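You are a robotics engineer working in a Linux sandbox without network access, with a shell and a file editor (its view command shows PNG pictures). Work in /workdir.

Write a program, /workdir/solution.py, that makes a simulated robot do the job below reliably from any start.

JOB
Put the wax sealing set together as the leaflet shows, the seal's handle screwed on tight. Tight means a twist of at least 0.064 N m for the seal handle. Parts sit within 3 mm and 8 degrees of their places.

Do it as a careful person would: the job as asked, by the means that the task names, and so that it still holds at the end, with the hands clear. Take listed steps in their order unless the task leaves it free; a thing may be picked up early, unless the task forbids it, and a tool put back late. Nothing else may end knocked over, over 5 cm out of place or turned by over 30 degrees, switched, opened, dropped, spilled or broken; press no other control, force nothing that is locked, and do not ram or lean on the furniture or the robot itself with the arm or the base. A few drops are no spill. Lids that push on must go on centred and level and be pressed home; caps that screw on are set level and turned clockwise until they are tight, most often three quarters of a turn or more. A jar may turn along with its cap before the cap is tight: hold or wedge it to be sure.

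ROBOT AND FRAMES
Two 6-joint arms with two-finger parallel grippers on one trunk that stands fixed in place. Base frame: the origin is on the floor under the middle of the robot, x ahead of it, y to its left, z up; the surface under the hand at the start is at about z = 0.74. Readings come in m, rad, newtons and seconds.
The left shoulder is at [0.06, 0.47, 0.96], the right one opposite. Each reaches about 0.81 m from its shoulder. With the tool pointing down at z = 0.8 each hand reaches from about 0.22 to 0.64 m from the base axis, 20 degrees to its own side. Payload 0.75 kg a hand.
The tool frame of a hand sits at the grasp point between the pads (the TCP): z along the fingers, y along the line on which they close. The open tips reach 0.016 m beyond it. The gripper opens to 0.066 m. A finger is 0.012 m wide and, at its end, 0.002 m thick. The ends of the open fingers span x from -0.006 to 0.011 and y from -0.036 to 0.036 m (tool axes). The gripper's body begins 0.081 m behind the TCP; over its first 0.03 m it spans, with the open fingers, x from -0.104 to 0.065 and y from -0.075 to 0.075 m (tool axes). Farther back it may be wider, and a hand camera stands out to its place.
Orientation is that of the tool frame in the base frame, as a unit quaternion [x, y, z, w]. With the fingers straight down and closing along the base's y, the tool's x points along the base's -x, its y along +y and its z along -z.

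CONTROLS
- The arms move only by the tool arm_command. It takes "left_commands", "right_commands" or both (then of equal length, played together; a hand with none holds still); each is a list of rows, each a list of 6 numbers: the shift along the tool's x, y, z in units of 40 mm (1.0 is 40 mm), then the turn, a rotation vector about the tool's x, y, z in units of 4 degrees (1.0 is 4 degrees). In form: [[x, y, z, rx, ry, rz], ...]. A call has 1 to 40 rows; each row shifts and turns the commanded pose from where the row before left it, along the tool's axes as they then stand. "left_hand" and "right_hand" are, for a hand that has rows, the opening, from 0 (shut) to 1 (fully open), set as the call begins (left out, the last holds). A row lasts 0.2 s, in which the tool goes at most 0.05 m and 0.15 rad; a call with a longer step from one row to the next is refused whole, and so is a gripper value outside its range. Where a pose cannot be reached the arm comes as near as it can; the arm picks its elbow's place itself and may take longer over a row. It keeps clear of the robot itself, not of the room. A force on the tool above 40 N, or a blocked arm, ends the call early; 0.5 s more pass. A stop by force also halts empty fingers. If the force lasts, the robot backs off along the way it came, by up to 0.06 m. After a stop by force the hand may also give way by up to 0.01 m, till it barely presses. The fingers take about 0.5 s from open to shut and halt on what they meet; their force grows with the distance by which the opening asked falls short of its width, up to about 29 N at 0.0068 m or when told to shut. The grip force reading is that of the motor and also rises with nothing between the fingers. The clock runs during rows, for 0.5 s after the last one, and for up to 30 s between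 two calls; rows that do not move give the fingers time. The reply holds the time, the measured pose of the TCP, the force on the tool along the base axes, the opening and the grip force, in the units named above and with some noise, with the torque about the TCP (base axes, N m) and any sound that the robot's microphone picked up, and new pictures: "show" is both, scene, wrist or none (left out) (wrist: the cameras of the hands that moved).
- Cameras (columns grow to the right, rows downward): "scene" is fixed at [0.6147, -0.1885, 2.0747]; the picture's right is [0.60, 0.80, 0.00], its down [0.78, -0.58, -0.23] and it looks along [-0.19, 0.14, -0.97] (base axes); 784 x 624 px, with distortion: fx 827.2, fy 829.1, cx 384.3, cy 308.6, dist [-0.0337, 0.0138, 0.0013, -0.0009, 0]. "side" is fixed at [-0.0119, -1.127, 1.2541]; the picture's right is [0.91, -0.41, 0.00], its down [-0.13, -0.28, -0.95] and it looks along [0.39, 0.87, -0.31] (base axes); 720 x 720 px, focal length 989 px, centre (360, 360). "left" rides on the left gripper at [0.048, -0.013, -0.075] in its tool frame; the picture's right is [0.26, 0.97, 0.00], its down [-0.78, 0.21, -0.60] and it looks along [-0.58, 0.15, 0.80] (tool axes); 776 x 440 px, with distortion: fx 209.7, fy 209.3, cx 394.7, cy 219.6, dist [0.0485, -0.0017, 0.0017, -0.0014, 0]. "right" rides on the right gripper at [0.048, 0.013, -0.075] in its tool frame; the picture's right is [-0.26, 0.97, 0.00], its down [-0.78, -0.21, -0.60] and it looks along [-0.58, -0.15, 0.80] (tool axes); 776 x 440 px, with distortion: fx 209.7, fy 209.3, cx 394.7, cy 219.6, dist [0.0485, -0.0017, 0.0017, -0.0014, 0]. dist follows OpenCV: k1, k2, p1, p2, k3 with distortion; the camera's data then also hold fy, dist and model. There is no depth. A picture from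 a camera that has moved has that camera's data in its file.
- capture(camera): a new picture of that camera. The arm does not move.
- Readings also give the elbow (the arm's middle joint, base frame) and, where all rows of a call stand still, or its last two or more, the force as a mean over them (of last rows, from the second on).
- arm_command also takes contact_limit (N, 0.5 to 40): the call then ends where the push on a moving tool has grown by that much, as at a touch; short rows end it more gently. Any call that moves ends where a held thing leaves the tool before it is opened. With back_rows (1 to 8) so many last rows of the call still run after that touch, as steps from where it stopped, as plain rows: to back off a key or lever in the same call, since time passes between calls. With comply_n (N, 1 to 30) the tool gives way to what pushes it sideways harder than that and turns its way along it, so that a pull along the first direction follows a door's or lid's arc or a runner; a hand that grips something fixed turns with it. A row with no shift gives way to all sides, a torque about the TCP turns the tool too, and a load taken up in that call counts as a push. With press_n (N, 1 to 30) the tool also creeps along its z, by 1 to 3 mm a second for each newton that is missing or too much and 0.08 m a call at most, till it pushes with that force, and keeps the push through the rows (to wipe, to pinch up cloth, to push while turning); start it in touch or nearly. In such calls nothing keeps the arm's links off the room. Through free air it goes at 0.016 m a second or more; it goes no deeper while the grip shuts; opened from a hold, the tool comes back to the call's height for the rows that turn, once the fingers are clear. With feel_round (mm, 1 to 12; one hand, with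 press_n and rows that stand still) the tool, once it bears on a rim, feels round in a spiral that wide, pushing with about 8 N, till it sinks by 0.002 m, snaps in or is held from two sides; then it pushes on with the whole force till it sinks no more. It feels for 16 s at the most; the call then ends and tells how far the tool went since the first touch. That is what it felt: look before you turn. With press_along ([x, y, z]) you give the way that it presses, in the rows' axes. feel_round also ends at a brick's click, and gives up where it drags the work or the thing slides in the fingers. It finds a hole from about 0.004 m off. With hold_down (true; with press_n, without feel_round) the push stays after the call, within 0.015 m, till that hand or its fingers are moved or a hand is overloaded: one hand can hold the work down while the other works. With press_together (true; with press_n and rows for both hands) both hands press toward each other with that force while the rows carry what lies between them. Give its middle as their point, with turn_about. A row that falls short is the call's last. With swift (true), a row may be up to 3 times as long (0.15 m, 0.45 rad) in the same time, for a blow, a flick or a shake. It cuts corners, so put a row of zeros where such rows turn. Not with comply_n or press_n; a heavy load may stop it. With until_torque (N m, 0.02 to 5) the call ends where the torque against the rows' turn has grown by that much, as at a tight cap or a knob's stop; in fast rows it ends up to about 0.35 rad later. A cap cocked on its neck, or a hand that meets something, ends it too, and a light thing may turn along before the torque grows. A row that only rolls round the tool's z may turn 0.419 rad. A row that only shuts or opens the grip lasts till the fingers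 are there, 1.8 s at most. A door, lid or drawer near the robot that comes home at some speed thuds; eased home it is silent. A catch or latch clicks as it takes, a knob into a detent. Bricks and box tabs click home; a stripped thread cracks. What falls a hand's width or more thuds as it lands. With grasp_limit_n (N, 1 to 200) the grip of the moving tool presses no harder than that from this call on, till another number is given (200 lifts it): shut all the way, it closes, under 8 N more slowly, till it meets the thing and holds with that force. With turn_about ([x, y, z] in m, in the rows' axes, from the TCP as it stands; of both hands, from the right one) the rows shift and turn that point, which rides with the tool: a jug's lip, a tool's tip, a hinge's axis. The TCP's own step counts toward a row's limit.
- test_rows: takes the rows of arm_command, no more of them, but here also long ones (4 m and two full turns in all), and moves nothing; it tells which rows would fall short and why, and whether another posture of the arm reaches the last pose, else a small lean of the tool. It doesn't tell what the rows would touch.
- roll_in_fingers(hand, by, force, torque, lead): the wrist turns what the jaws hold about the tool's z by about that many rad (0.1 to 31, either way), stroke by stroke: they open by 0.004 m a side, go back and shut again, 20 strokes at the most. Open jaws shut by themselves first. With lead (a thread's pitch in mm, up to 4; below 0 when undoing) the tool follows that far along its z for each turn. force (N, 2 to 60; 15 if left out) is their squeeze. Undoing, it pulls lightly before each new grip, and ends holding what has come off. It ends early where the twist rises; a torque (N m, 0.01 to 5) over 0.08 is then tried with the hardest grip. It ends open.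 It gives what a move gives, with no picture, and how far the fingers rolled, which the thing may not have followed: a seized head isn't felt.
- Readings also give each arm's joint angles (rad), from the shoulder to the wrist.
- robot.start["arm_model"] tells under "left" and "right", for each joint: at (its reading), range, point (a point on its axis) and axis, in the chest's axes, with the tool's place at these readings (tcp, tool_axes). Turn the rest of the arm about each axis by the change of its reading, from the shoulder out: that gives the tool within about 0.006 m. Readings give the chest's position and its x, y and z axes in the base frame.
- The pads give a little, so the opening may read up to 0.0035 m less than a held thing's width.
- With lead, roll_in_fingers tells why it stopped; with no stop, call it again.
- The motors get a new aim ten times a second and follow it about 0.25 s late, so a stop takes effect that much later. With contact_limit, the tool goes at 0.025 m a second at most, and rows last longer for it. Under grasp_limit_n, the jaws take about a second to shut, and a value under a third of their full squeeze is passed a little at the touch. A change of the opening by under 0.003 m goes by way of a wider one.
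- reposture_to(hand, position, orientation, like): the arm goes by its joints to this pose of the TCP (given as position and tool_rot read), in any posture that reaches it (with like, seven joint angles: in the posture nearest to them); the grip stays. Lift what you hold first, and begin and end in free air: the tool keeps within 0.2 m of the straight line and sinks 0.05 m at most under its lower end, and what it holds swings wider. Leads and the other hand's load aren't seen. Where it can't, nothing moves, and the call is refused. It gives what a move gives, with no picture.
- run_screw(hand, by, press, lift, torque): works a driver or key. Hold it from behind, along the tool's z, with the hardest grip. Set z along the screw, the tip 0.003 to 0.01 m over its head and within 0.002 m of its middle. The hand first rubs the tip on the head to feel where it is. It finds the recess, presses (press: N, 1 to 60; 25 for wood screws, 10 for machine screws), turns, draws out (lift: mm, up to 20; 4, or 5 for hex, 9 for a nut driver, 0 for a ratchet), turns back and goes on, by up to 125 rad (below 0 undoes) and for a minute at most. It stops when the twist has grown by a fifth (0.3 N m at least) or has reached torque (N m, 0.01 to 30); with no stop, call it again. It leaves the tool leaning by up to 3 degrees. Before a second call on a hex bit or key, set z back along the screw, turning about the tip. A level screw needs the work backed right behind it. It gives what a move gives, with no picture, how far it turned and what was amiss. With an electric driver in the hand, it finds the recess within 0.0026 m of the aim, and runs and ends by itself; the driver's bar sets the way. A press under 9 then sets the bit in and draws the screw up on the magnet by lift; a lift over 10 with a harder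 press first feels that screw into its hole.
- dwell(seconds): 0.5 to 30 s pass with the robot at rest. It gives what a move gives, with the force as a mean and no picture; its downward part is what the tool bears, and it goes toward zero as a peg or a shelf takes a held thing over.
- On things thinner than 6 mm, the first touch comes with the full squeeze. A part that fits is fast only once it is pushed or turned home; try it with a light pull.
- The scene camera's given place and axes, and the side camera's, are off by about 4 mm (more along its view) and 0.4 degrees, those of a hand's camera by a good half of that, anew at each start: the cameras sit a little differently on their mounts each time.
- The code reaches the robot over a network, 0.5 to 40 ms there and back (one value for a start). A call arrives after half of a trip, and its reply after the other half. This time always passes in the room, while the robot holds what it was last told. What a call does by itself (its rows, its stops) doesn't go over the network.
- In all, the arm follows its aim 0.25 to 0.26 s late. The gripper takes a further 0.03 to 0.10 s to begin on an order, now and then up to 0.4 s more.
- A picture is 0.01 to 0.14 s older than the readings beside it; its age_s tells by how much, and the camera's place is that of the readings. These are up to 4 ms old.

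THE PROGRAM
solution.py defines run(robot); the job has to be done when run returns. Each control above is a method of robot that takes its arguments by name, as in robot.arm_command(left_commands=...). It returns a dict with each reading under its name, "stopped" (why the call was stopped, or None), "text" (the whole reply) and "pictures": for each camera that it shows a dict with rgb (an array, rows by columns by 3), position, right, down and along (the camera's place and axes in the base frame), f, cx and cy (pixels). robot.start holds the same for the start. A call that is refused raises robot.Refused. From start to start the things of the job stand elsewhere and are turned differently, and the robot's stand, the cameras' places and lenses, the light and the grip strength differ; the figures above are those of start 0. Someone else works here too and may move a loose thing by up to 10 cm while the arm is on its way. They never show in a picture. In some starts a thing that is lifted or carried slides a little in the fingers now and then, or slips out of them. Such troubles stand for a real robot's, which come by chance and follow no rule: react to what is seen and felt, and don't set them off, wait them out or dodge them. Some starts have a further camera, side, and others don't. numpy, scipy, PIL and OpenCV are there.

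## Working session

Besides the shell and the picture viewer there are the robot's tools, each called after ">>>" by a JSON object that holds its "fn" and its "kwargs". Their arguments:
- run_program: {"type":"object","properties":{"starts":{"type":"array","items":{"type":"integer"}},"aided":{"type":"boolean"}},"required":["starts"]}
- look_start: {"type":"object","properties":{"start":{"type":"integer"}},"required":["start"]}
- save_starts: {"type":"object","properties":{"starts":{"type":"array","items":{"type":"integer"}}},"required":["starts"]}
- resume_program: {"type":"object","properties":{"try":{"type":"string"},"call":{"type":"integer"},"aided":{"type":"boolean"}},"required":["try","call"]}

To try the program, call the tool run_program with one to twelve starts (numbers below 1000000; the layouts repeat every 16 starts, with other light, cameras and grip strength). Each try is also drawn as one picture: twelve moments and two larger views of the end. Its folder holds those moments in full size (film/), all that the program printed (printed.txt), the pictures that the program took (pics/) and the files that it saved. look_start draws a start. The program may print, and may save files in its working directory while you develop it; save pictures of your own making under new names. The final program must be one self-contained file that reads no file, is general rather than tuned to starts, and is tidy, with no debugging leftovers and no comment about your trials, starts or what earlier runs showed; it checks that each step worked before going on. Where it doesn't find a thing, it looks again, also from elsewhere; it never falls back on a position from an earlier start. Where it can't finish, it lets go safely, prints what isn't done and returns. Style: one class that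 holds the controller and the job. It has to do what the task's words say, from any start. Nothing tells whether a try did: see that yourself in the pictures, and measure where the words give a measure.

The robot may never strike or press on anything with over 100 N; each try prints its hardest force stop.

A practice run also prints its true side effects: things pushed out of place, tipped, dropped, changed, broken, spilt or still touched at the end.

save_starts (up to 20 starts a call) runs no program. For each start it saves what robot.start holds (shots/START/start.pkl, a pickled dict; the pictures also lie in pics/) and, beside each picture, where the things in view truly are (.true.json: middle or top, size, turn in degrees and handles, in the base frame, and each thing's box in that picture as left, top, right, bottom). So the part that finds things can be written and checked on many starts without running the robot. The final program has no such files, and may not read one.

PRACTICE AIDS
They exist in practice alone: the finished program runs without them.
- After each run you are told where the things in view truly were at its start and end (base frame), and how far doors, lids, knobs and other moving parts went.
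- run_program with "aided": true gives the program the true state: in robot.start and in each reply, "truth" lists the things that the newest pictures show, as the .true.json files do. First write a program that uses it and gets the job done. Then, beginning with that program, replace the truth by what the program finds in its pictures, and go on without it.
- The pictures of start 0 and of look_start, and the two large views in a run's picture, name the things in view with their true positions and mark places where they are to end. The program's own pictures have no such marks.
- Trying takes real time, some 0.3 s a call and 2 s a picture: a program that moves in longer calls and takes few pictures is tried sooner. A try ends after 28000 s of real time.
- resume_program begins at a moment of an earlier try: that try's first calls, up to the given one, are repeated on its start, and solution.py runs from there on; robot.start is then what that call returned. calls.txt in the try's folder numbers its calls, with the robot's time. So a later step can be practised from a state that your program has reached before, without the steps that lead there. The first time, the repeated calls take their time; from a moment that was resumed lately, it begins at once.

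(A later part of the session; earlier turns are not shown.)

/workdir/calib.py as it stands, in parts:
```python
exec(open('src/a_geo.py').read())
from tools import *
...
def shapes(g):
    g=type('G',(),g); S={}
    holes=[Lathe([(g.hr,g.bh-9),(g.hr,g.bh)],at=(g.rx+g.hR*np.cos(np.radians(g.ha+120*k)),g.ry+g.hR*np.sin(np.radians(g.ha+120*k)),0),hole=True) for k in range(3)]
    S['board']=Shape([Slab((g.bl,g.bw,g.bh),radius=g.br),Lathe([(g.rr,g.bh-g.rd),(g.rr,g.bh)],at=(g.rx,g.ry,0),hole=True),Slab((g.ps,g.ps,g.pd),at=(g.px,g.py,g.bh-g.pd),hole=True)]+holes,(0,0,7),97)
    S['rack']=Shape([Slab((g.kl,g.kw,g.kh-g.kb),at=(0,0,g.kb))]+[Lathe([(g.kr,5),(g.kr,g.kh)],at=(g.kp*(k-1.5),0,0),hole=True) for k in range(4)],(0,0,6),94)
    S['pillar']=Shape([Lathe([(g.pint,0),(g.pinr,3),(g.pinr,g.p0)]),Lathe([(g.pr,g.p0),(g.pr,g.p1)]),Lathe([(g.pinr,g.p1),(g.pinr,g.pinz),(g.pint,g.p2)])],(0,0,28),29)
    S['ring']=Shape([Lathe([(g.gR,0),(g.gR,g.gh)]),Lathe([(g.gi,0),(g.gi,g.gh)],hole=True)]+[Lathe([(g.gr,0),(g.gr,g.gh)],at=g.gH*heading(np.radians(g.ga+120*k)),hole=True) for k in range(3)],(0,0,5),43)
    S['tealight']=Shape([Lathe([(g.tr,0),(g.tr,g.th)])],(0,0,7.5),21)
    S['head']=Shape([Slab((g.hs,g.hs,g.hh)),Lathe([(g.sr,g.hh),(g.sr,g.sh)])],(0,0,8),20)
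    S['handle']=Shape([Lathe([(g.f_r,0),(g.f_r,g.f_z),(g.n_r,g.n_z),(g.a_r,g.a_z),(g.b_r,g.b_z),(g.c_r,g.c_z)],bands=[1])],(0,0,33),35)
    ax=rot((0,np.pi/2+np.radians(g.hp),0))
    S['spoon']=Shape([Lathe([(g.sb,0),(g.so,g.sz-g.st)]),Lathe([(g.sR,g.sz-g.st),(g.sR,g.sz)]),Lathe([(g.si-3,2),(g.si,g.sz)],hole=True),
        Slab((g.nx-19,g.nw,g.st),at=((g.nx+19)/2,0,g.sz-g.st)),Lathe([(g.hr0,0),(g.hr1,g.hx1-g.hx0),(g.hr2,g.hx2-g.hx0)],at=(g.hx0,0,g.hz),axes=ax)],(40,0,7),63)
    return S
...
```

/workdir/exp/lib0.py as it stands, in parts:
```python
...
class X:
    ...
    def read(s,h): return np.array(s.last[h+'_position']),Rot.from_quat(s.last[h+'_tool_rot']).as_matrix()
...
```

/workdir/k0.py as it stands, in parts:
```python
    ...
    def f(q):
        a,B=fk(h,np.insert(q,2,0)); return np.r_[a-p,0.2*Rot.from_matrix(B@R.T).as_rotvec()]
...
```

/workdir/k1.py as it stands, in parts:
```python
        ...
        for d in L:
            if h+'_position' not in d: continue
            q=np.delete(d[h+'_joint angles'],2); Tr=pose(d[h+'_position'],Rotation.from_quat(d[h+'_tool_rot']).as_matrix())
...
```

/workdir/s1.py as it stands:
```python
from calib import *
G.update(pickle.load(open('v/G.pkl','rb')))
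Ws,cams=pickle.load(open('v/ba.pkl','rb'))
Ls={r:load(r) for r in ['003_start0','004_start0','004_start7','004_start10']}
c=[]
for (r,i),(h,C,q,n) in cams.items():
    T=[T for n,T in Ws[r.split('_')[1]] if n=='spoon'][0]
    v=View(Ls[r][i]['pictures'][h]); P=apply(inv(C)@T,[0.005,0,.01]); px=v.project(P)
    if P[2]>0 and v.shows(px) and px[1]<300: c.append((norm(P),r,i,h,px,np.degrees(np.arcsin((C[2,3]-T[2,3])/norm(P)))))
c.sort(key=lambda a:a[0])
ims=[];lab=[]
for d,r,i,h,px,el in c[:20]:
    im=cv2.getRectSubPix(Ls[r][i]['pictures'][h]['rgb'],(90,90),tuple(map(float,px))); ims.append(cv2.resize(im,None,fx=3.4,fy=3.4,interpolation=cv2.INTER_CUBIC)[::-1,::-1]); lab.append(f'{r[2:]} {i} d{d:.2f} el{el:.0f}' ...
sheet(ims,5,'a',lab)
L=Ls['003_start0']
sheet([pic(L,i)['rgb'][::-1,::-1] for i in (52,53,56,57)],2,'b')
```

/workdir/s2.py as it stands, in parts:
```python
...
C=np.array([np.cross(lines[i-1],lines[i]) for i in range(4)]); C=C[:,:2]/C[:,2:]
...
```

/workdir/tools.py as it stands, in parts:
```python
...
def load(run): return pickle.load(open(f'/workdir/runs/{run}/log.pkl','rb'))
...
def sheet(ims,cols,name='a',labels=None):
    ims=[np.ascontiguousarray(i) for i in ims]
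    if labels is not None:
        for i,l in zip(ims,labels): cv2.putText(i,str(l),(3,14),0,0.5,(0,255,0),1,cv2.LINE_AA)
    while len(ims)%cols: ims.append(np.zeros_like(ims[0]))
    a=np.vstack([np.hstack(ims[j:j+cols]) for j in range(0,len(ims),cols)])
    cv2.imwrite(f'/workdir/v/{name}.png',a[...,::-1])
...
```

View /workdir/v/a.png

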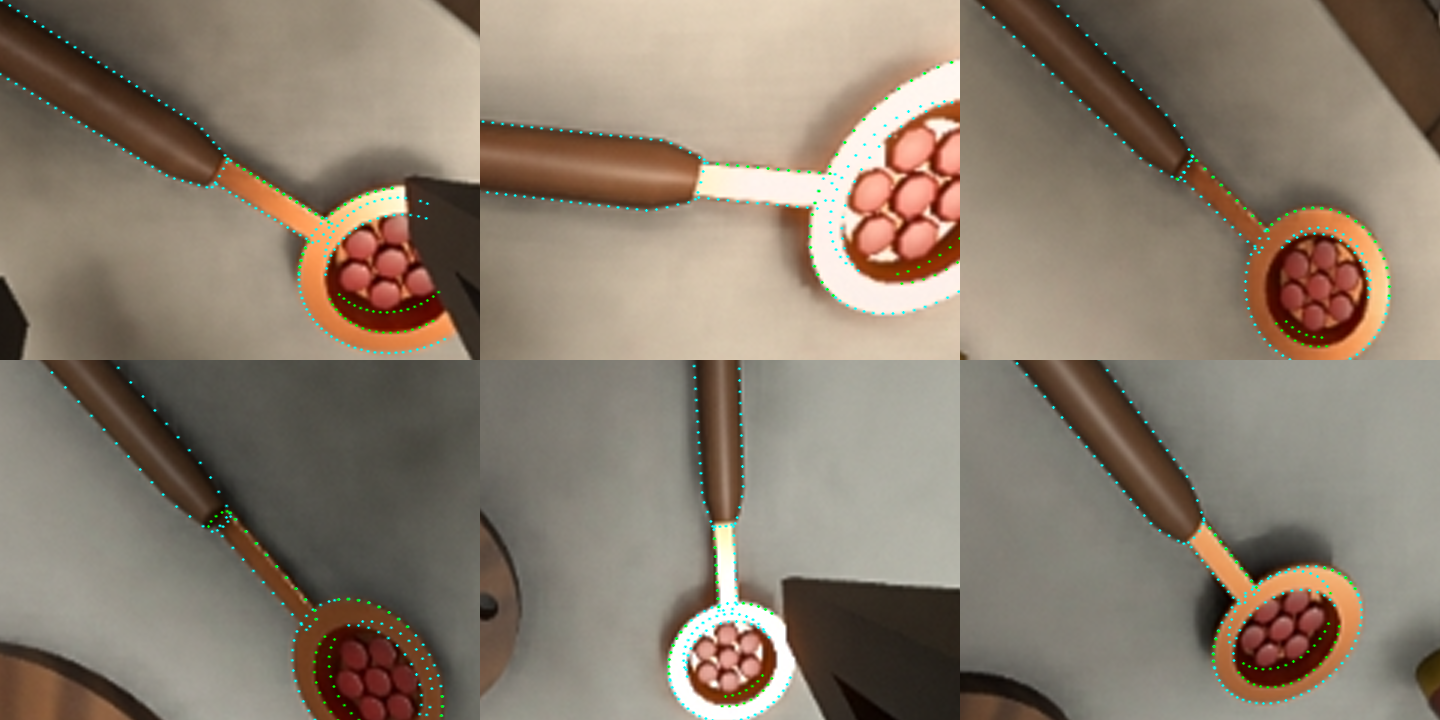

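```bash
cd /workdir; mkdir -p old; cp src/a_geo.py old/a_geo.py; sed -i "s#src/a_geo.py#old/a_geo.py#" calib.py; mv ba.py cal0.py f0.py f1.py f2.py k0.py k1.py s1.py s2.py s3.py sum.py old/; rm src/a_geo.py
cat > src/a_geo.py <<'E'
"""Puts the wax sealing set together: tealight, pillars, ring, spoon, seal head, seal handle.

The program keeps one belief (an extended Kalman filter) about the arms' joint errors, the cameras'
mounts and the pose of every part. Each picture corrects it by matching the parts' edges, and every
grasp and every placing is steered by that belief and checked in a new picture.
"""
from itertools import product
from types import SimpleNamespace

import cv2
import numpy as np
from scipy.spatial import cKDTree
from scipy.spatial.transform import Rotation

MM, DEG = 1e-3, np.pi / 180
UP = np.array([0.0, 0.0, 1.0])
TABLE = 0.74


# ------------------------------------------------------------------ rigid motions

def rot(vector):
    return cv2.Rodrigues(np.array(vector, float))[0]


def rotvec(matrix):
    return Rotation.from_matrix(matrix).as_rotvec()


def pose(position=(0, 0, 0), axes=None):
    T = np.eye(4)
    T[:3, 3] = position
    if axes is not None:
        T[:3, :3] = axes
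    return T


def flat(x, y, z, yaw=0.0):
    return pose((x, y, z), rot((0, 0, yaw)))


def inv(T):
    return pose(-T[:3, :3].T @ T[:3, 3], T[:3, :3].T)


def apply(T, points):
    return np.asarray(points, float) @ T[:3, :3].T + T[:3, 3]


def nudge(T, step):
    """T shifted by step[:3] and turned about its own origin by step[3:], both in the outer axes."""
    return pose(T[:3, 3] + step[:3], rot(step[3:]) @ T[:3, :3])


def gap(A, B):
    """The step that nudges A to B."""
    return np.r_[B[:3, 3] - A[:3, 3], rotvec(B[:3, :3] @ A[:3, :3].T)]


def raised(T, height):
    return pose(T[:3, 3] + height * UP, T[:3, :3])


def yaw_of(T):
    return np.arctan2(T[1, 0], T[0, 0])


def tilt_of(T):
    return np.arccos(np.clip(T[2, 2], -1, 1))


def wrap(angle, period=2 * np.pi):
    return (angle + period / 2) % period - period / 2


def norm(v):
    return np.linalg.norm(v, axis=-1)


def unit(v):
    return v / np.maximum(norm(v), 1e-12)[..., None]


def heading(angle):
    return np.stack([np.cos(angle), np.sin(angle), np.zeros_like(angle, float)], -1)


def lever(point):
    """Turns a small motion given at the origin into the same motion given at point."""
    A = np.eye(6)
    A[:3, 3:] = np.cross(point, np.eye(3))
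    return A


def spread(shift, turn):
    """Variances of a pose from its doubt in mm and degrees (one number or three for each)."""
    return np.diag(np.r_[np.ones(3) * shift * MM, np.ones(3) * turn * DEG] ** 2)


# ------------------------------------------------------------------ solids and their edges

def edge_rows(points, tangents, one, other, sharp):
    """Edge samples as rows of point, tangent, the normals of the two faces, and whether they form a crease."""
    return np.stack(np.broadcast_arrays(points, tangents, one, other, np.full(3, float(sharp))), 1)


def lathe(profile, at=(0, 0, 0), axes=None, hole=False, bands=(), unseen=()):
    """A solid of revolution, or a round hole, from (radius, height) pairs in mm, bottom first."""
    r, z = np.array(profile, float).T * MM
    frame = pose(np.array(at) * MM, axes)
    back = inv(frame)
    walls = unit(np.c_[np.diff(z), -np.diff(r)]) * (-1 if hole else 1)
    faces = np.vstack([[0, 1 if hole else -1], walls, [0, 1]])
    rims = [np.zeros((0, 5, 3))]
    for i in set(range(len(r))) - set(unseen):
        out = heading(np.linspace(0, 2 * np.pi, max(16, int(2 * np.pi * r[i] / MM)), endpoint=False))
        one, other = ((m[0] * out + m[1] * UP) @ frame[:3, :3].T for m in faces[i:i + 2])
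        rims.append(edge_rows(apply(frame, r[i] * out + z[i] * UP), np.cross(UP, out) @ frame[:3, :3].T,
                              one, other, faces[i] @ faces[i + 1] < 0.75 or i in bands))
    heights = np.zeros(0) if hole else np.arange(z[0] + MM / 2, z[-1], MM)
    radii, slopes = np.interp(heights, z, r), walls[np.searchsorted(z, heights) - 1]

    def depth(points):
        p = apply(back, points)
        side = np.interp(p[..., 2], z, r) - np.hypot(p[..., 0], p[..., 1])
        return np.minimum(np.minimum(side, z[-1] - p[..., 2] + hole), p[..., 2] - z[0])

    def flanks(eye):
        eye = apply(back, eye)
        cosine = (radii - slopes[:, 1] / slopes[:, 0] * (eye[2] - heights)) / (np.hypot(*eye[:2]) + 1e-9)
        for side in (-1, 1):
            out = heading(np.arctan2(eye[1], eye[0]) + side * np.arccos(np.clip(cosine, -1, 1)))
            rows = np.stack([radii[:, None] * out + heights[:, None] * UP - back[:3, 3],
                             slopes[:, :1] * UP - slopes[:, 1:] * out, out], 1)
            yield rows[np.abs(cosine) < 0.97] @ frame[:3, :3].T

    return SimpleNamespace(hole=hole, depth=depth, rims=np.concatenate(rims), flanks=flanks)


def slab(size, at=(0, 0, 0), radius=0.0, hole=False):
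    """A box, or a pocket, with its upright edges rounded; sizes in mm, at is the middle of its base."""
    half, height, at, radius = np.array(size[:2]) / 2 * MM, size[2] * MM, np.array(at) * MM, radius * MM
    arc = np.linspace(0, np.pi / 2, 7) if radius else [0.0]
    corners = np.array([at + np.r_[(half - radius) * sign, 0] + radius * heading(a + k * np.pi / 2)
                        for k, sign in enumerate([(1, 1), (-1, 1), (-1, -1), (1, -1)]) for a in arc])
    sides = np.roll(corners, -1, 0) - corners
    walls = unit(np.cross(sides, UP)) * (-1 if hole else 1)

    def line(start, along, one, other, sharp=True):
        count = max(1, round(norm(along) / MM))
        return edge_rows(start + (np.arange(count)[:, None] + 0.5) / count * along, unit(along), one, other, sharp)

    rims = [line(c, s, w, UP if hole else -UP) for c, s, w in zip(corners, sides, walls)]
    rims += [line(c + height * UP, s, w, UP) for c, s, w in zip(corners, sides, walls)]
    if not hole:
        rims += [line(c, height * UP, walls[i], walls[i - 1], not radius) for i, c in enumerate(corners)]

    def depth(points):
        p = points - at
        x, y = (np.abs(p[..., k]) - half[k] + radius for k in (0, 1))
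        side = radius - np.hypot(np.maximum(x, 0), np.maximum(y, 0)) - np.minimum(np.maximum(x, y), 0)
        return np.minimum(np.minimum(side, height - p[..., 2] + hole), p[..., 2])

    return SimpleNamespace(hole=hole, depth=depth, rims=np.concatenate(rims), flanks=lambda eye: ())


def shape(*pieces):
    """Solids less holes, with the box round them all."""
    rims = np.concatenate([piece.rims for piece in pieces])
    return SimpleNamespace(pieces=pieces, rims=rims, low=rims[:, 0].min(0) - MM, high=rims[:, 0].max(0) + MM)


def depth_in(body, points):
    """About how far the points lie inside a shape; below 0 outside."""
    depth = np.max([piece.depth(points) for piece in body.pieces if not piece.hole], 0)
    for piece in body.pieces:
        if piece.hole:
            depth = np.minimum(depth, -piece.depth(points))
    return depth


def hidden_by(body, points, eye):
    """Which points a shape hides from eye (all in the shape's frame)."""
    ray = unit(eye - points) + 1e-9
    a, b = (body.low - points) / ray, (body.high - points) / ray
    near = np.maximum(np.minimum(a, b).max(1), 0.3 * MM)
    far = np.minimum(np.maximum(a, b).min(1), norm(eye - points))
    hidden = far > near
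    if hidden.any():
        t = near[hidden, None] + (far - near)[hidden, None] * np.linspace(0, 1, 20) ** 1.5
        hidden[hidden] = (depth_in(body, points[hidden, None] + t[..., None] * ray[hidden, None]) > 0.12 * MM).any(1)
    return hidden


# ------------------------------------------------------------------ the parts

STOVE, POCKET = np.array([-36, 0, 0]), np.array([54, 0, 0])
HOLES = 31 * heading(np.array([90, 210, 330]) * DEG)
PILLARS = ("pillar 1", "pillar 2", "pillar 3")
SHAPES = {
    "board": shape(slab((170, 92, 14), radius=10.3), lathe([(19.6, 11.3), (19.6, 14)], STOVE, hole=True),
                   slab((25, 25, 3.6), POCKET + 10.4 * UP, hole=True),
                   *(lathe([(4, 6), (4, 14)], STOVE + at, hole=True, unseen=[0]) for at in HOLES)),
    "rack": shape(slab((180, 50, 11.7)),
                  *(lathe([(r, 4), (r, 11.7)], (x, 0, 0), hole=True, unseen=[0])
                    for x, r in ((-69, 4), (-23, 4), (23, 4), (69, 6)))),
    "tealight": shape(lathe([(18.7, 0), (18.7, 15)])),
    **dict.fromkeys(PILLARS, shape(lathe([(2.9, 0), (3.9, 1.8), (3.9, 7)], unseen=[2]), lathe([(6, 7), (6, 49)]),
                                   lathe([(3.9, 49), (3.9, 54.2), (2.9, 56)], unseen=[0]))),
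    "ring": shape(lathe([(42, 0), (42, 9.7)]), lathe([(17, 0), (17, 9.7)], hole=True),
                  *(lathe([(4.4, 0), (4.4, 9.7)], at, hole=True) for at in HOLES)),
    "spoon": shape(lathe([(20.9, -0.6), (20.9, 0)]), lathe([(13, -14), (16, -0.6)], unseen=[1]),
                   lathe([(15, -9), (15, 0)], hole=True, unseen=[0]), slab((25, 5.8, 0.6), (33, 0, -0.6)),
                   lathe([(3.5, 0), (5.9, 8.5), (5.9, 55)], (45.2, 0, 1.5), rot((0, np.pi / 2, 0)))),
    "head": shape(slab((23.8, 23.8, 12)), lathe([(2, 12), (2, 20.6)], unseen=[0])),
    "handle": shape(lathe([(7, 0), (7, 13.3), (6.3, 23.5), (11.6, 41.2), (11.85, 56.7), (8.9, 63.8)], bands=[1])),
}


# ------------------------------------------------------------------ the arms

SIDES = {"left": 1, "right": -1}
UPPER_ARM, FOREARM, HAND = np.array([0.05955, 0, 0.3]), 0.3, 0.1997
LOW, HIGH = np.array([-2.9, -1.75, 0.5, -2.9, 0.2, -2.9]), np.array([2.9, 1.18, 3.0, 2.9, 2.1, 2.9])
JAW, TIP = 0.066, np.array([2.8, 0, 16.5]) * MM
MOUNTS = {"left": pose(np.array([47.7, -12.6, -75.2]) * MM, rot(np.array([-31.15, -23.96, 72.42]) * DEG)),
          "right": pose(np.array([47.7, 12.6, -75.2]) * MM, rot(np.array([-25.65, -33.38, 100.8]) * DEG))}
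FINGER = np.array([[(7.7, 0, 16.6), (7.7, 2.6, 16.5), (-2, 2.6, 16.5), (-2, 0, 16.6)],
                   [(17.6, 4.5, -32), (17.6, 23, -32), (-19.5, 23, -32), (-19.5, 4.8, -32)],
                   [(23, 5, -42), (24, 28, -42), (-23, 28, -42), (-23, 5.8, -42)],
                   [(24, 6, -72), (24, 34, -72), (-30, 34, -60), (-30, 7, -60)]]) * MM
FINGER_EDGES = np.array([[(7.95, 3.2, 15), (13.6, 14.8, -12.6)], [(-3, 0.33, 13.9), (-21.7, 5.4, -38.3)]]) * MM


def shoulder(hand):
    return np.array([0.06, 0.47 * SIDES[hand], 0.96])


def forward(hand, q):
    """The tool's pose at these joint angles, a point on each joint's axis, and the axes."""
    roll, pitch = -SIDES[hand] * UP, np.array([0.0, 1.0, 0.0])
    links = (0 * UP, UPPER_ARM, FOREARM * UP, 0 * UP, 0 * UP, HAND * UP)
    R, p, points, axes = np.eye(3), shoulder(hand), [], []
    for axis, angle, link in zip((roll, pitch, pitch, roll, pitch, roll), q, links):
        points.append(p)
        axes.append(R @ axis)
        R = R @ rot(axis * angle)
        p = p + R @ link
    return pose(p, R), np.array(points), np.array(axes)


def jacobian(hand, q, point):
    """How the tool moves at a point (base frame) with each joint."""
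    _, points, axes = forward(hand, q)
    return np.c_[np.cross(axes, point - points), axes].T


def backward(hand, T):
    """The joint angles for a pose of the tool, elbow up; the arm is stretched where it falls short."""
    x, y, z = T[:3, 3] - HAND * T[:3, 2] - shoulder(hand)
    upper, crank = norm(UPPER_ARM), np.arctan2(UPPER_ARM[0], UPPER_ARM[2])
    bend = np.arccos(np.clip((x * x + y * y + z * z - upper ** 2 - FOREARM ** 2) / (2 * upper * FOREARM), -1, 1))
    swing = np.arctan2(y, x)
    lift = np.arctan2(np.hypot(x, y), z) - np.arctan2(FOREARM * np.sin(bend), upper + FOREARM * np.cos(bend))
    M = (rot((0, 0, swing)) @ rot((0, lift + bend, 0))).T @ T[:3, :3]
    s = -SIDES[hand]
    return np.array([s * swing, lift - crank, bend + crank, s * np.arctan2(M[1, 2], M[0, 2]),
                     np.arccos(np.clip(M[2, 2], -1, 1)), s * np.arctan2(M[2, 1], -M[2, 0])])


def pointing(tip, azimuth, lean):
    """The tool's pose with the fingertips at tip, leaning toward azimuth, closing along a level line."""
    R = rot((0, 0, azimuth)) @ rot((0, np.pi - lean, 0))
    return pose(np.asarray(tip) - R @ TIP, R)


def both_fingers(points, width):
    """Points of one finger, given from its inner face, on both fingers at this opening."""
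    return np.array([(points + [0, width / 2, 0]) * [1, side, 1] for side in (1, -1)])


# ------------------------------------------------------------------ pictures

def make_view(picture):
    """A picture with its lens, the place given for it, and an empty mask of what hides the room."""
    u, _, v = np.linalg.svd(np.column_stack([picture["right"], picture["down"], picture["along"]]))
    rgb = np.asarray(picture["rgb"])
    return SimpleNamespace(
        rgb=rgb, size=np.array(rgb.shape[1::-1]), given=pose(picture["position"], u @ v),
        focal=np.array([picture["f"], picture.get("fy", picture["f"])]),
        centre=np.array([picture["cx"], picture["cy"]]), dist=np.array(picture.get("dist", np.zeros(5)), float),
        tones=cv2.GaussianBlur(rgb.astype(np.float32), (0, 0), 0.6), masked=np.zeros(rgb.shape[:2], np.uint8),
        maps={})


def project(view, points):
    """Pixels of points given in the camera's frame."""
    z = np.maximum(points[..., 2], 1e-3)
    x, y = np.clip(points[..., 0] / z, -3, 3), np.clip(points[..., 1] / z, -3, 3)
    k1, k2, p1, p2, k3 = view.dist
    r = x * x + y * y
    gain = 1 + r * (k1 + r * (k2 + r * k3))
    return np.stack([x * gain + 2 * p1 * x * y + p2 * (r + 2 * x * x),
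                     y * gain + 2 * p2 * x * y + p1 * (r + 2 * y * y)], -1) * view.focal + view.centre


def shows(view, pixels):
    index = np.clip(np.rint(pixels), 0, view.size - 1).astype(int)
    return ((pixels > 3) & (pixels < view.size - 4)).all(-1) & (view.masked[index[..., 1], index[..., 0]] == 0)


def mask_hull(view, points, margin):
    hull = cv2.convexHull(np.rint(project(view, points.reshape(-1, 3))).astype(np.int32))
    cv2.fillConvexPoly(view.masked, hull, 1)
    cv2.polylines(view.masked, [hull], True, 1, 2 * margin + 1)


def outline(view, body, T, others=()):
    """The edges that the view shows of a shape at T (camera frame), as rows of point, tangent, outward."""
    eye = inv(T)[:3, 3]
    stride = max(1, round(2.4 * norm(eye - (body.low + body.high) / 2) / view.focal[0] / MM))
    rims = body.rims[::stride]
    one, other = (((eye - rims[:, 0]) * rims[:, k]).sum(1) > 0 for k in (2, 3))
    border = one != other
    edge = border | (one & other & (rims[:, 4, 0] > 0))
    rows = np.stack([rims[:, 0], rims[:, 1], (rims[:, 2] + rims[:, 3]) * border[:, None]], 1)[edge]
    rows = np.concatenate([rows] + [f[::stride] for piece in body.pieces for f in piece.flanks(eye)])
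    seen = apply(T, rows[:, 0])
    rows = rows[(seen[:, 2] > 0.02) & shows(view, project(view, seen))]
    for blocker, U in [(body, T), *others]:
        back = inv(U)
        rows = rows[~hidden_by(blocker, apply(back @ T, rows[:, 0]), back[:3, 3])]
    if len(rows) < 2:
        return rows
    pixels, normals = edge_pixels(view, T, rows)
    a, b = cKDTree(pixels).query_pairs(3.2, output_type="ndarray").T
    aside = np.abs(((pixels[a] - pixels[b]) * normals[a]).sum(1))
    behind = np.abs(((rows[a, 0] - rows[b, 0]) * unit(eye - rows[a, 0])).sum(1))
    twins = (np.abs((normals[a] * normals[b]).sum(1)) > 0.9) & ((aside > 0.6) | (behind > 2 * stride * MM))
    blurred = np.r_[a[twins], b[twins]]
    return np.delete(rows, blurred[norm(rows[blurred, 2]) == 0], 0)


def edge_pixels(view, T, rows):
    """Where edge rows fall in the picture, and their normals there, pointing out of the shape."""
    pixels, ahead, out = (project(view, apply(T, rows[:, 0] + step * 1e-4)) for step in (0, rows[:, 1], rows[:, 2]))
    normals = unit(ahead - pixels)[:, ::-1] * [1, -1]
    return pixels, normals * np.where(((out - pixels) * normals).sum(1) < 0, -1, 1)[:, None]


def find_edges(view, pixels, normals, reach):
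    """For each pixel the offset of the likeliest edge along its normal, and that edge's strength."""
    offsets = np.arange(-reach - 1, reach + 1.01, 0.5)
    profile = 0
    for side in (-0.7, 0.7):
        at = (pixels + side * normals[:, ::-1] * [1, -1])[:, None] + normals[:, None] * offsets[:, None]
        profile = profile + cv2.remap(view.tones, at.astype(np.float32), None, cv2.INTER_CUBIC,
                                      borderMode=cv2.BORDER_REPLICATE) / 2
    scale = 2 * np.sqrt(np.maximum(profile.mean(1, keepdims=True), 0) + 8)
    strength = norm((profile[:, 2:] - profile[:, :-2]) / scale)
    middle = strength[:, 1:-1]
    peak = (middle >= strength[:, :-2]) & (middle > strength[:, 2:])
    best = (peak * np.sqrt(middle) * np.exp(-0.5 * (offsets[2:-2] / (0.6 * reach)) ** 2)).argmax(1)
    index = np.arange(len(pixels))
    a, b, c = (strength[index, best + k] for k in range(3))
    return offsets[best + 2] + np.clip(0.25 * (c - a) / np.maximum(2 * b - a - c, 1e-6), -0.25, 0.25), b * peak[index, best]


def edge_maps(view, blur):
    """For eight directions, how much each pixel looks like an edge across that direction and no other."""
    if not view.maps:
        roots = np.sqrt(view.tones + 8)
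        dx, dy = cv2.Sobel(roots, -1, 1, 0, scale=1 / 8), cv2.Sobel(roots, -1, 0, 1, scale=1 / 8)
        xx, xy, yy = (cv2.transform(a * b, np.ones((1, 3))) for a, b in ((dx, dx), (dx, dy), (dy, dy)))
        strength = np.sqrt(xx + yy) + 1e-6
        gain = strength / (strength + 0.35) / (cv2.magnitude(xx - yy, 2 * xy) + 1e-6)
        gain *= np.minimum(strength / cv2.dilate(strength, np.ones((3, 3))), 1) ** 2 * (view.masked == 0)
        view.maps[0] = np.dstack([(xx - yy) * gain, 2 * xy * gain])
    if blur not in view.maps:
        view.maps[blur] = cv2.GaussianBlur(view.maps[0], (0, 0), blur) * (1 + blur)
    return view.maps[blur]


def edge_scores(view, C, poses, rows, blur):
    """How well the edge rows fit the picture at each of many poses (base frame), seen from C."""
    poses = inv(C) @ poses
    turn, shift = poses[:, :3, :3].transpose(0, 2, 1), poses[:, None, :3, 3]
    pixels = project(view, rows[:, 0] @ turn + shift)
    x, y = np.moveaxis(unit(project(view, (rows[:, 0] + 1e-4 * rows[:, 1]) @ turn + shift) - pixels), -1, 0)
    found = cv2.remap(edge_maps(view, blur), pixels.astype(np.float32), None, cv2.INTER_LINEAR)
    return np.maximum(found[..., 0] * (y * y - x * x) - found[..., 1] * 2 * x * y, -0.05).mean(1)


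def nudged_poses(T, steps):
    poses = np.tile(T, (len(steps), 1, 1))
    poses[:, :3, :3] = Rotation.from_rotvec(steps[:, 3:]).as_matrix() @ T[:3, :3]
    poses[:, :3, 3] += steps[:, :3]
    return poses


def search_edges(view, C, T, rows, doubt, pixels, rng):
    """The step from T, drawn by its doubt (that many pixels wide), at which the edge rows fit best."""
    rows = rows[::max(1, len(rows) // 70)]
    root = np.linalg.cholesky(doubt)
    best, width, count = np.zeros((1, 6)), 1.2, int(np.clip(250 * pixels, 400, 3000))
    while True:
        draws = np.r_[best, best[rng.integers(len(best), size=count)] + width * rng.normal(size=(count, 6))]
        blur = int(np.clip(round(width * pixels / 3), 1, 3))
        scores = edge_scores(view, C, nudged_poses(T, draws @ root.T), rows, blur) - 0.002 * (draws ** 2).sum(1)
        best = draws[np.argsort(-scores)[:12]]
        if width * pixels < 1.0:
            return root @ best[0]
        width, count = width * 0.45, max(400, count * 2 // 3)


def pixel_slopes(view, C, T, rows, normals):
    """How far each edge row moves along its normal in the picture for a step of T."""
    points, back = apply(T, rows[:, 0]), inv(C)
    pixels = project(view, apply(back, points))
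    slopes = np.column_stack([((project(view, apply(back, points + step)) - pixels) * normals).sum(1) / 1e-5
                              for step in np.eye(3) * 1e-5])
    return np.c_[slopes, np.cross(points - T[:3, 3], slopes)]


def fit_edges(view, C, T, rows, doubt, step):
    """Refines the step from T; gives it, the picture's information on it, and the share of edges found."""
    prior = np.zeros((7, 7))
    prior[:6, :6], prior[6, 6] = np.linalg.inv(doubt), 1 / 0.25 ** 2
    guess, border = np.r_[step, 0.0], norm(rows[:, 2]) > 0
    for reach in (3, 2, 1.5):
        U = nudge(T, guess[:6])
        pixels, normals = edge_pixels(view, inv(C) @ U, rows)
        slopes = np.c_[pixel_slopes(view, C, U, rows, normals), border]
        offsets, strength = find_edges(view, pixels, normals, reach)
        wanted = offsets + slopes[:, :6] @ guess[:6]
        trust = np.clip(strength / 0.25 - 0.6, 0, 1) / (0.3 ** 2 * max(2, len(rows) / 40))
        for _ in range(3):
            misses = wanted - slopes @ guess
            weights = trust / (1 + (misses / (reach / 3)) ** 2) ** 2
            information = slopes.T @ (slopes * weights[:, None])
            guess = np.linalg.solve(information + prior, slopes.T @ (weights * wanted))
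    swell = information[:6, 6]
    return (guess[:6], information[:6, :6] - np.outer(swell, swell) / (information[6, 6] + prior[6, 6]),
            np.mean((np.abs(misses) < 0.8) & (strength > 0.25)))
E
cat > src/b_belief.py <<'E'


BLOCKS = [hand + suffix for hand in SIDES for suffix in (" joints", "", " camera")] + ["scene", *SHAPES]
SLOT = {name: slice(6 * i, 6 * i + 6) for i, name in enumerate(BLOCKS)}


class Assembler:
    """The controller and the job."""

    def __init__(self, robot):
        self.robot, self.reply = robot, robot.start
        self.rng = np.random.default_rng(0)
        self.local, self.parent = {}, {}
        self.cov = np.zeros((6 * len(BLOCKS),) * 2)
        self.offset = {hand: np.zeros(6) for hand in SIDES}
        self.joints = {hand: self.read_joints(hand) for hand in SIDES}
        self.aim = {hand: self.joints[hand].copy() for hand in SIDES}
        for hand in SIDES:
            self.cov[SLOT[hand + " joints"], SLOT[hand + " joints"]] = np.diag(np.square([1.2] * 3 + [2.8] * 3)) * DEG ** 2
            self.suppose(hand, None, pose(), spread(1, 0.2))
            self.suppose(hand + " camera", hand, MOUNTS[hand], spread(2.3, 0.2))
        self.suppose("scene", None, make_view(robot.start["pictures"]["scene"]).given, spread((4, 4, 7), 0.4))
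        self.setup()

    # -------------------------------------------------------------- the belief

    def suppose(self, name, parent, T, doubt):
        """Forgets what was known of a thing and takes it to be at T in its parent's frame."""
        self.local[name], self.parent[name] = T, parent
        self.cov[SLOT[name]] = self.cov[:, SLOT[name]] = 0
        self.loosen(name, doubt)

    def loosen(self, name, doubt):
        self.cov[SLOT[name], SLOT[name]] += doubt

    def frame(self, name):
        """A thing's pose in the base frame, and how it moves (at the base's origin) with the belief."""
        J = np.zeros((6, len(self.cov)))
        if name is None:
            return pose(), J
        if name in SIDES:
            q = self.joints[name] + self.offset[name]
            outer, J[:, SLOT[name + " joints"]] = forward(name, q)[0], jacobian(name, q, np.zeros(3))
        else:
            outer, J = self.frame(self.parent[name])
        T = outer @ self.local[name]
        J[:, SLOT[name]] = lever(-T[:3, 3]) @ np.kron(np.eye(2), outer[:3, :3])
        return T, J

    def where(self, name):
        return self.frame(name)[0]

    def relative(self, name, other):
        """A thing's pose in another's frame, and how a step of it there follows from the belief."""
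        (T, J), (U, K) = self.frame(name), self.frame(other)
        return inv(U) @ T, np.kron(np.eye(2), U[:3, :3].T) @ lever(T[:3, 3]) @ (J - K)

    def attach(self, name, parent):
        """From now on the thing moves with this parent."""
        change = np.eye(len(self.cov))
        self.local[name], change[SLOT[name]] = self.relative(name, parent)
        self.parent[name], self.cov = parent, change @ self.cov @ change.T

    def correct(self, J, doubt, step, information):
        """Takes in a measurement of J's six numbers: the step found under that doubt, and its information."""
        gain = self.cov @ J.T
        change = gain @ np.linalg.solve(doubt, step)
        self.cov -= gain @ np.linalg.solve(np.eye(6) + information @ doubt, information) @ gain.T
        self.cov = (self.cov + self.cov.T) / 2
        for hand in SIDES:
            self.offset[hand] += change[SLOT[hand + " joints"]]
        for name in self.local:
            self.local[name] = nudge(self.local[name], change[SLOT[name]])

    def read_joints(self, hand):
        return backward(hand, pose(self.reply[hand + "_position"],
                                   Rotation.from_quat(self.reply[hand + "_tool_rot"]).as_matrix()))

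    def width(self, hand):
        return self.reply[hand + "_grip_width"]

    def note_joints(self, hand, q):
        """The arm has gone to these readings; the farther it went, the less is known of its errors."""
        change = np.abs(q - self.joints[hand])
        self.joints[hand] = q
        self.loosen(hand + " joints", np.diag(np.minimum(change, 0.6)) * (0.15 * DEG) ** 2)
        kept = np.exp(-change @ [2, 2, 1, 0.5, 0.5, 0.3])
        self.cov[SLOT[hand]] *= kept
        self.cov[:, SLOT[hand]] *= kept
        self.local[hand] = nudge(pose(), kept * gap(pose(), self.local[hand]))
        self.loosen(hand, (1 - kept ** 2) * spread(1, 0.2) + spread(0.1, 0.02))

    # -------------------------------------------------------------- seeing

    def parts(self):
        return [name for name in SHAPES if name in self.local]

    def wrist_view(self, hand, picture):
        view = make_view(picture)
        view.camera = hand + " camera"
        self.note_joints(hand, backward(hand, view.given @ inv(MOUNTS[hand])))
        return view

    def mask_fingers(self, view, hand):
        for finger in apply(inv(self.local[view.camera]), both_fingers(FINGER, self.width(hand))):
            for k in range(len(finger) - 1):
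                mask_hull(view, finger[k:k + 2], 3)

    def edges_of(self, view, name):
        back = inv(self.where(view.camera))
        others = [(SHAPES[other], back @ self.where(other)) for other in self.parts() if other != name]
        return outline(view, SHAPES[name], back @ self.where(name), others)

    def match(self, view, name, rows, extra=0.0, need=0.55):
        """Fits a thing's edge rows to the picture and, if they are found, corrects the belief.

        extra widens the search by a doubt of the thing's own. Gives the share of edges found.
        """
        (T, J), (C, K) = self.frame(name), self.frame(view.camera)
        J = lever(T[:3, 3]) @ (J - K)
        own = J[:, SLOT[name]]
        doubt = J @ self.cov @ J.T + own @ (np.zeros((6, 6)) + extra) @ own.T + spread(0.1, 0.1)
        slopes = pixel_slopes(view, C, T, rows, edge_pixels(view, inv(C) @ T, rows)[1])
        pixels = np.sqrt(np.mean((slopes @ doubt * slopes).sum(1)))
        step = search_edges(view, C, T, rows, doubt, pixels, self.rng) if pixels > 0.9 else np.zeros(6)
        step, information, share = fit_edges(view, C, T, rows, doubt, step)
        view.last = (pixels, step, step @ np.linalg.solve(doubt, step))
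        if share < need:
            return share
        self.loosen(name, extra)
        self.correct(J, doubt, step, information)
        return share

    def find_fingers(self, view, hand):
        """Finds how the camera sits on the hand from the fingers' edges."""
        ends = both_fingers(FINGER_EDGES, self.width(hand)).reshape(-1, 2, 3)
        rows = np.array([(a + t * (b - a), unit(b - a), 0 * a) for a, b in ends for t in np.linspace(0, 1, 20)])
        return self.match(view, hand, rows, need=0.7)

    def take_in(self, view):
        """Matches every part that the view shows enough of, the plainest first; gives their shares."""
        counts = {name: len(self.edges_of(view, name)) for name in self.parts()}
        shares = {}
        for name in sorted(counts, key=counts.get, reverse=True):
            if counts[name] >= 20 and len(rows := self.edges_of(view, name)) >= 20:
                shares[name] = self.match(view, name, rows)
        return shares
E
cat > dev.py <<'E'
import glob,pickle,json,time,sys
exec(''.join(open(f).read() for f in sorted(glob.glob('/workdir/src/*.py'))))
from tools import *
np.set_printoptions(precision=2,suppress=True,linewidth=170)
exec(open('/workdir/exp/truth.py').read())
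def draw(A,view,k=2,box=None,mask=True):
    im=cv2.resize(view.rgb,None,fx=k,fy=k,interpolation=cv2.INTER_CUBIC); back=inv(A.where(view.camera))
    if mask:
        m=cv2.resize(view.masked,None,fx=k,fy=k,interpolation=cv2.INTER_NEAREST); im[(cv2.dilate(m,np.ones((3,3)))-m)>0]=(80,80,255)
    for n in A.parts():
        rows=A.edges_of(view,n)
        for p in project(view,apply(back@A.where(n),rows[:,0])): cv2.circle(im,tuple(np.int32(((p+.5)*k-.5)*16)),10,(0,255,255),-1,cv2.LINE_AA,4)
    if box is not None: im=im[int(box[1]*k):int((box[1]+box[3])*k),int(box[0]*k):int((box[0]+box[2])*k)]
    return im if view.camera=='scene' else im[::-1,::-1]
E
cat > exp/truth.py <<'E'
NAMES={'sealing set board':'board','tealight':'tealight','stove pillar':'pillar','stove ring':'ring','melting spoon':'spoon','square seal head':'head','seal handle':'handle','pillar rack':'rack'}
def world(truth):
    W={}; k=0
    for t in truth:
        n=NAMES.get(t['name'])
        if not n: continue
        T=flat(*t['centre'][:2],t['foot_top_z'][0],np.radians(t['yaw']))
        if n=='spoon': T[2,3]=0.755; T=T@pose((-0.0395,0,0))@pose(axes=rot((0,6.5*DEG,0)))
        if n=='pillar': k+=1; n=f'pillar {k}'; T[2,3]=.7447
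        W[n]=T
    return W
def seed(A,truth,noise=0,rng=None):
    for n,T in world(truth).items():
        if noise: T=nudge(T,rng.normal(size=6)*[noise*MM,noise*MM,0,0,0,noise*DEG])
        A.suppose(n,None,T,spread((2.5,2.5,.4 if n=='spoon' or n in PILLARS else .05),(1,1,3) if n=='spoon' else (.5,.5,1) if n in PILLARS else (.02,.02,3)))
E
cat > t1.py <<'E'
from dev import *
Assembler.setup=lambda s:None
for run in sys.argv[1:]:
    L=load(run); A=Assembler(SimpleNamespace(start=L[0])); seed(A,L[0]['truth'],1.5,np.random.default_rng(1)); W=world(L[0]['truth']); done=set(); ims=[]; st={}; t0=time.time(); n=0
    for i,d in enumerate(L[1:],1):
        for h in SIDES:
            if h in d['pictures']:
                if h+'_grip_width' in d: A.reply=d
                v=A.wrist_view(h,d['pictures'][h]); n+=1
                if h not in done: print(h,'fingers',A.find_fingers(v,h),gap(MOUNTS[h],A.local[h+' camera'])*1e3); done.add(h)
                A.mask_fingers(v,h)
                m=A.match; out=[]
                def mm(view,name,rows,**k):
                    s=m(view,name,rows,**k); st.setdefault(name,[]).append((s,view.last[2])); out.append(f'{name[:2]}{len(rows)}:{s:.2f}/{view.last[0]:.1f}/{view.last[2]:.0f}'); return s
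                A.match=mm; A.take_in(v); A.match=m
                if n<4 or i%17==0: print(i,h,' '.join(out)); ims.append(draw(A,v,1))
    print('t/pic',(time.time()-t0)/n)
    for k,a in st.items(): a=np.array(a); print(k,len(a),'share',np.percentile(a[:,0],[0,10,50]),'chi',np.percentile(a[:,1],[50,90,100]),'err',gap(W[k],A.where(k))*([1e3]*3+[57.3]*3))
    sheet(ims[:6],2)
E
export OMP_NUM_THREADS=1 OPENBLAS_NUM_THREADS=1; python t1.py 004_start7; df -h . | tail -1; ls runs/004_start7 runs/004_start7/pics | head -20
```

```text
left fingers 0.9875 [-0.49  0.9  -3.54 -2.38 -0.14 -0.04]
4 left bo234:0.91/29.1/2 ri93:0.97/2.2/2
5 left bo202:0.30/0.5/2 ri95:0.34/0.3/1
6 left bo201:0.27/0.6/1 ri96:0.36/0.5/0
17 left bo164:0.87/1.8/24 ra127:0.81/0.8/9 te94:0.72/0.5/4 pi81:0.95/0.5/7 sp65:0.74/2.5/6 pi70:0.93/0.5/2 pi56:0.89/0.3/2 he53:0.85/2.7/1
34 left bo297:0.83/2.7/1 sp185:0.83/0.8/0 ri149:1.00/0.2/1 he63:0.83/0.4/4
right fingers 1.0 [-2.6  -0.36  3.81 -1.88 -1.93  3.07]
68 right sp264:0.91/2.4/0 ri198:0.99/0.3/1 ra89:0.93/0.6/1 he72:0.85/0.2/9 bo69:0.93/0.2/1
t/pic 0.2777218744158745
board 64 share [0.21 0.81 0.98] chi [ 1.25  4.93 23.7 ] err [ 0.83 -5.25  0.13  0.01 -0.01 -0.31]
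ring 42 share [0.32 0.38 0.97] chi [ 0.86  2.42 14.35] err [-1.19 -4.36 -0.12 -0.    0.01 -0.11]
rack 42 share [0.81 0.87 0.93] chi [ 1.31  6.43 10.07] err [ 1.88 -3.66  0.02  0.01 -0.02 -0.86]
handle 24 share [0.82 0.84 0.92] chi [0.52 3.31 7.96] err [ 3.8  -4.13 -0.    0.    0.01 -0.57]
pillar 3 34 share [0.73 0.83 0.9 ] chi [0.63 2.39 7.64] err [ 1.65 -3.72  0.06 -0.11  0.11  0.4 ]
pillar 2 33 share [0.58 0.76 0.89] chi [ 0.39  2.55 20.63] err [ 1.99 -3.73  0.08  0.03  0.08  1.53]
pillar 1 31 share [0.71 0.76 0.88] chi [ 0.41  3.55 10.19] err [ 2.39 -3.78 -0.02 -0.11 -0.05 -0.51]
tealight 35 share [0.65 0.81 0.9 ] chi [0.43 2.69 5.15] err [ 3.08 -4.74 -0.09 -0.    0.01  0.88]
spoon 21 share [0.57 0.64 0.83] chi [0.89 4.39 7.57] err [-0.91 -4.14  0.08 -0.1   1.47 -0.12]
head 24 share [0.51 0.79 0.85] chi [1.42 4.89 8.74] err [-0.4  -3.73  0.06 -0.   -0.   -1.5 ]
/dev/vda        252G  1.9G   80G   3% /
runs/004_start7:
calls.txt
film
film.png
log.pkl
pics
printed.txt
solution.py

runs/004_start7/pics:
000_left.json
000_left.png
000_right.json
000_right.png
000_scene.json
000_scene.png
000_side.json
000_side.png
004_scene.json
004_scene.png
```

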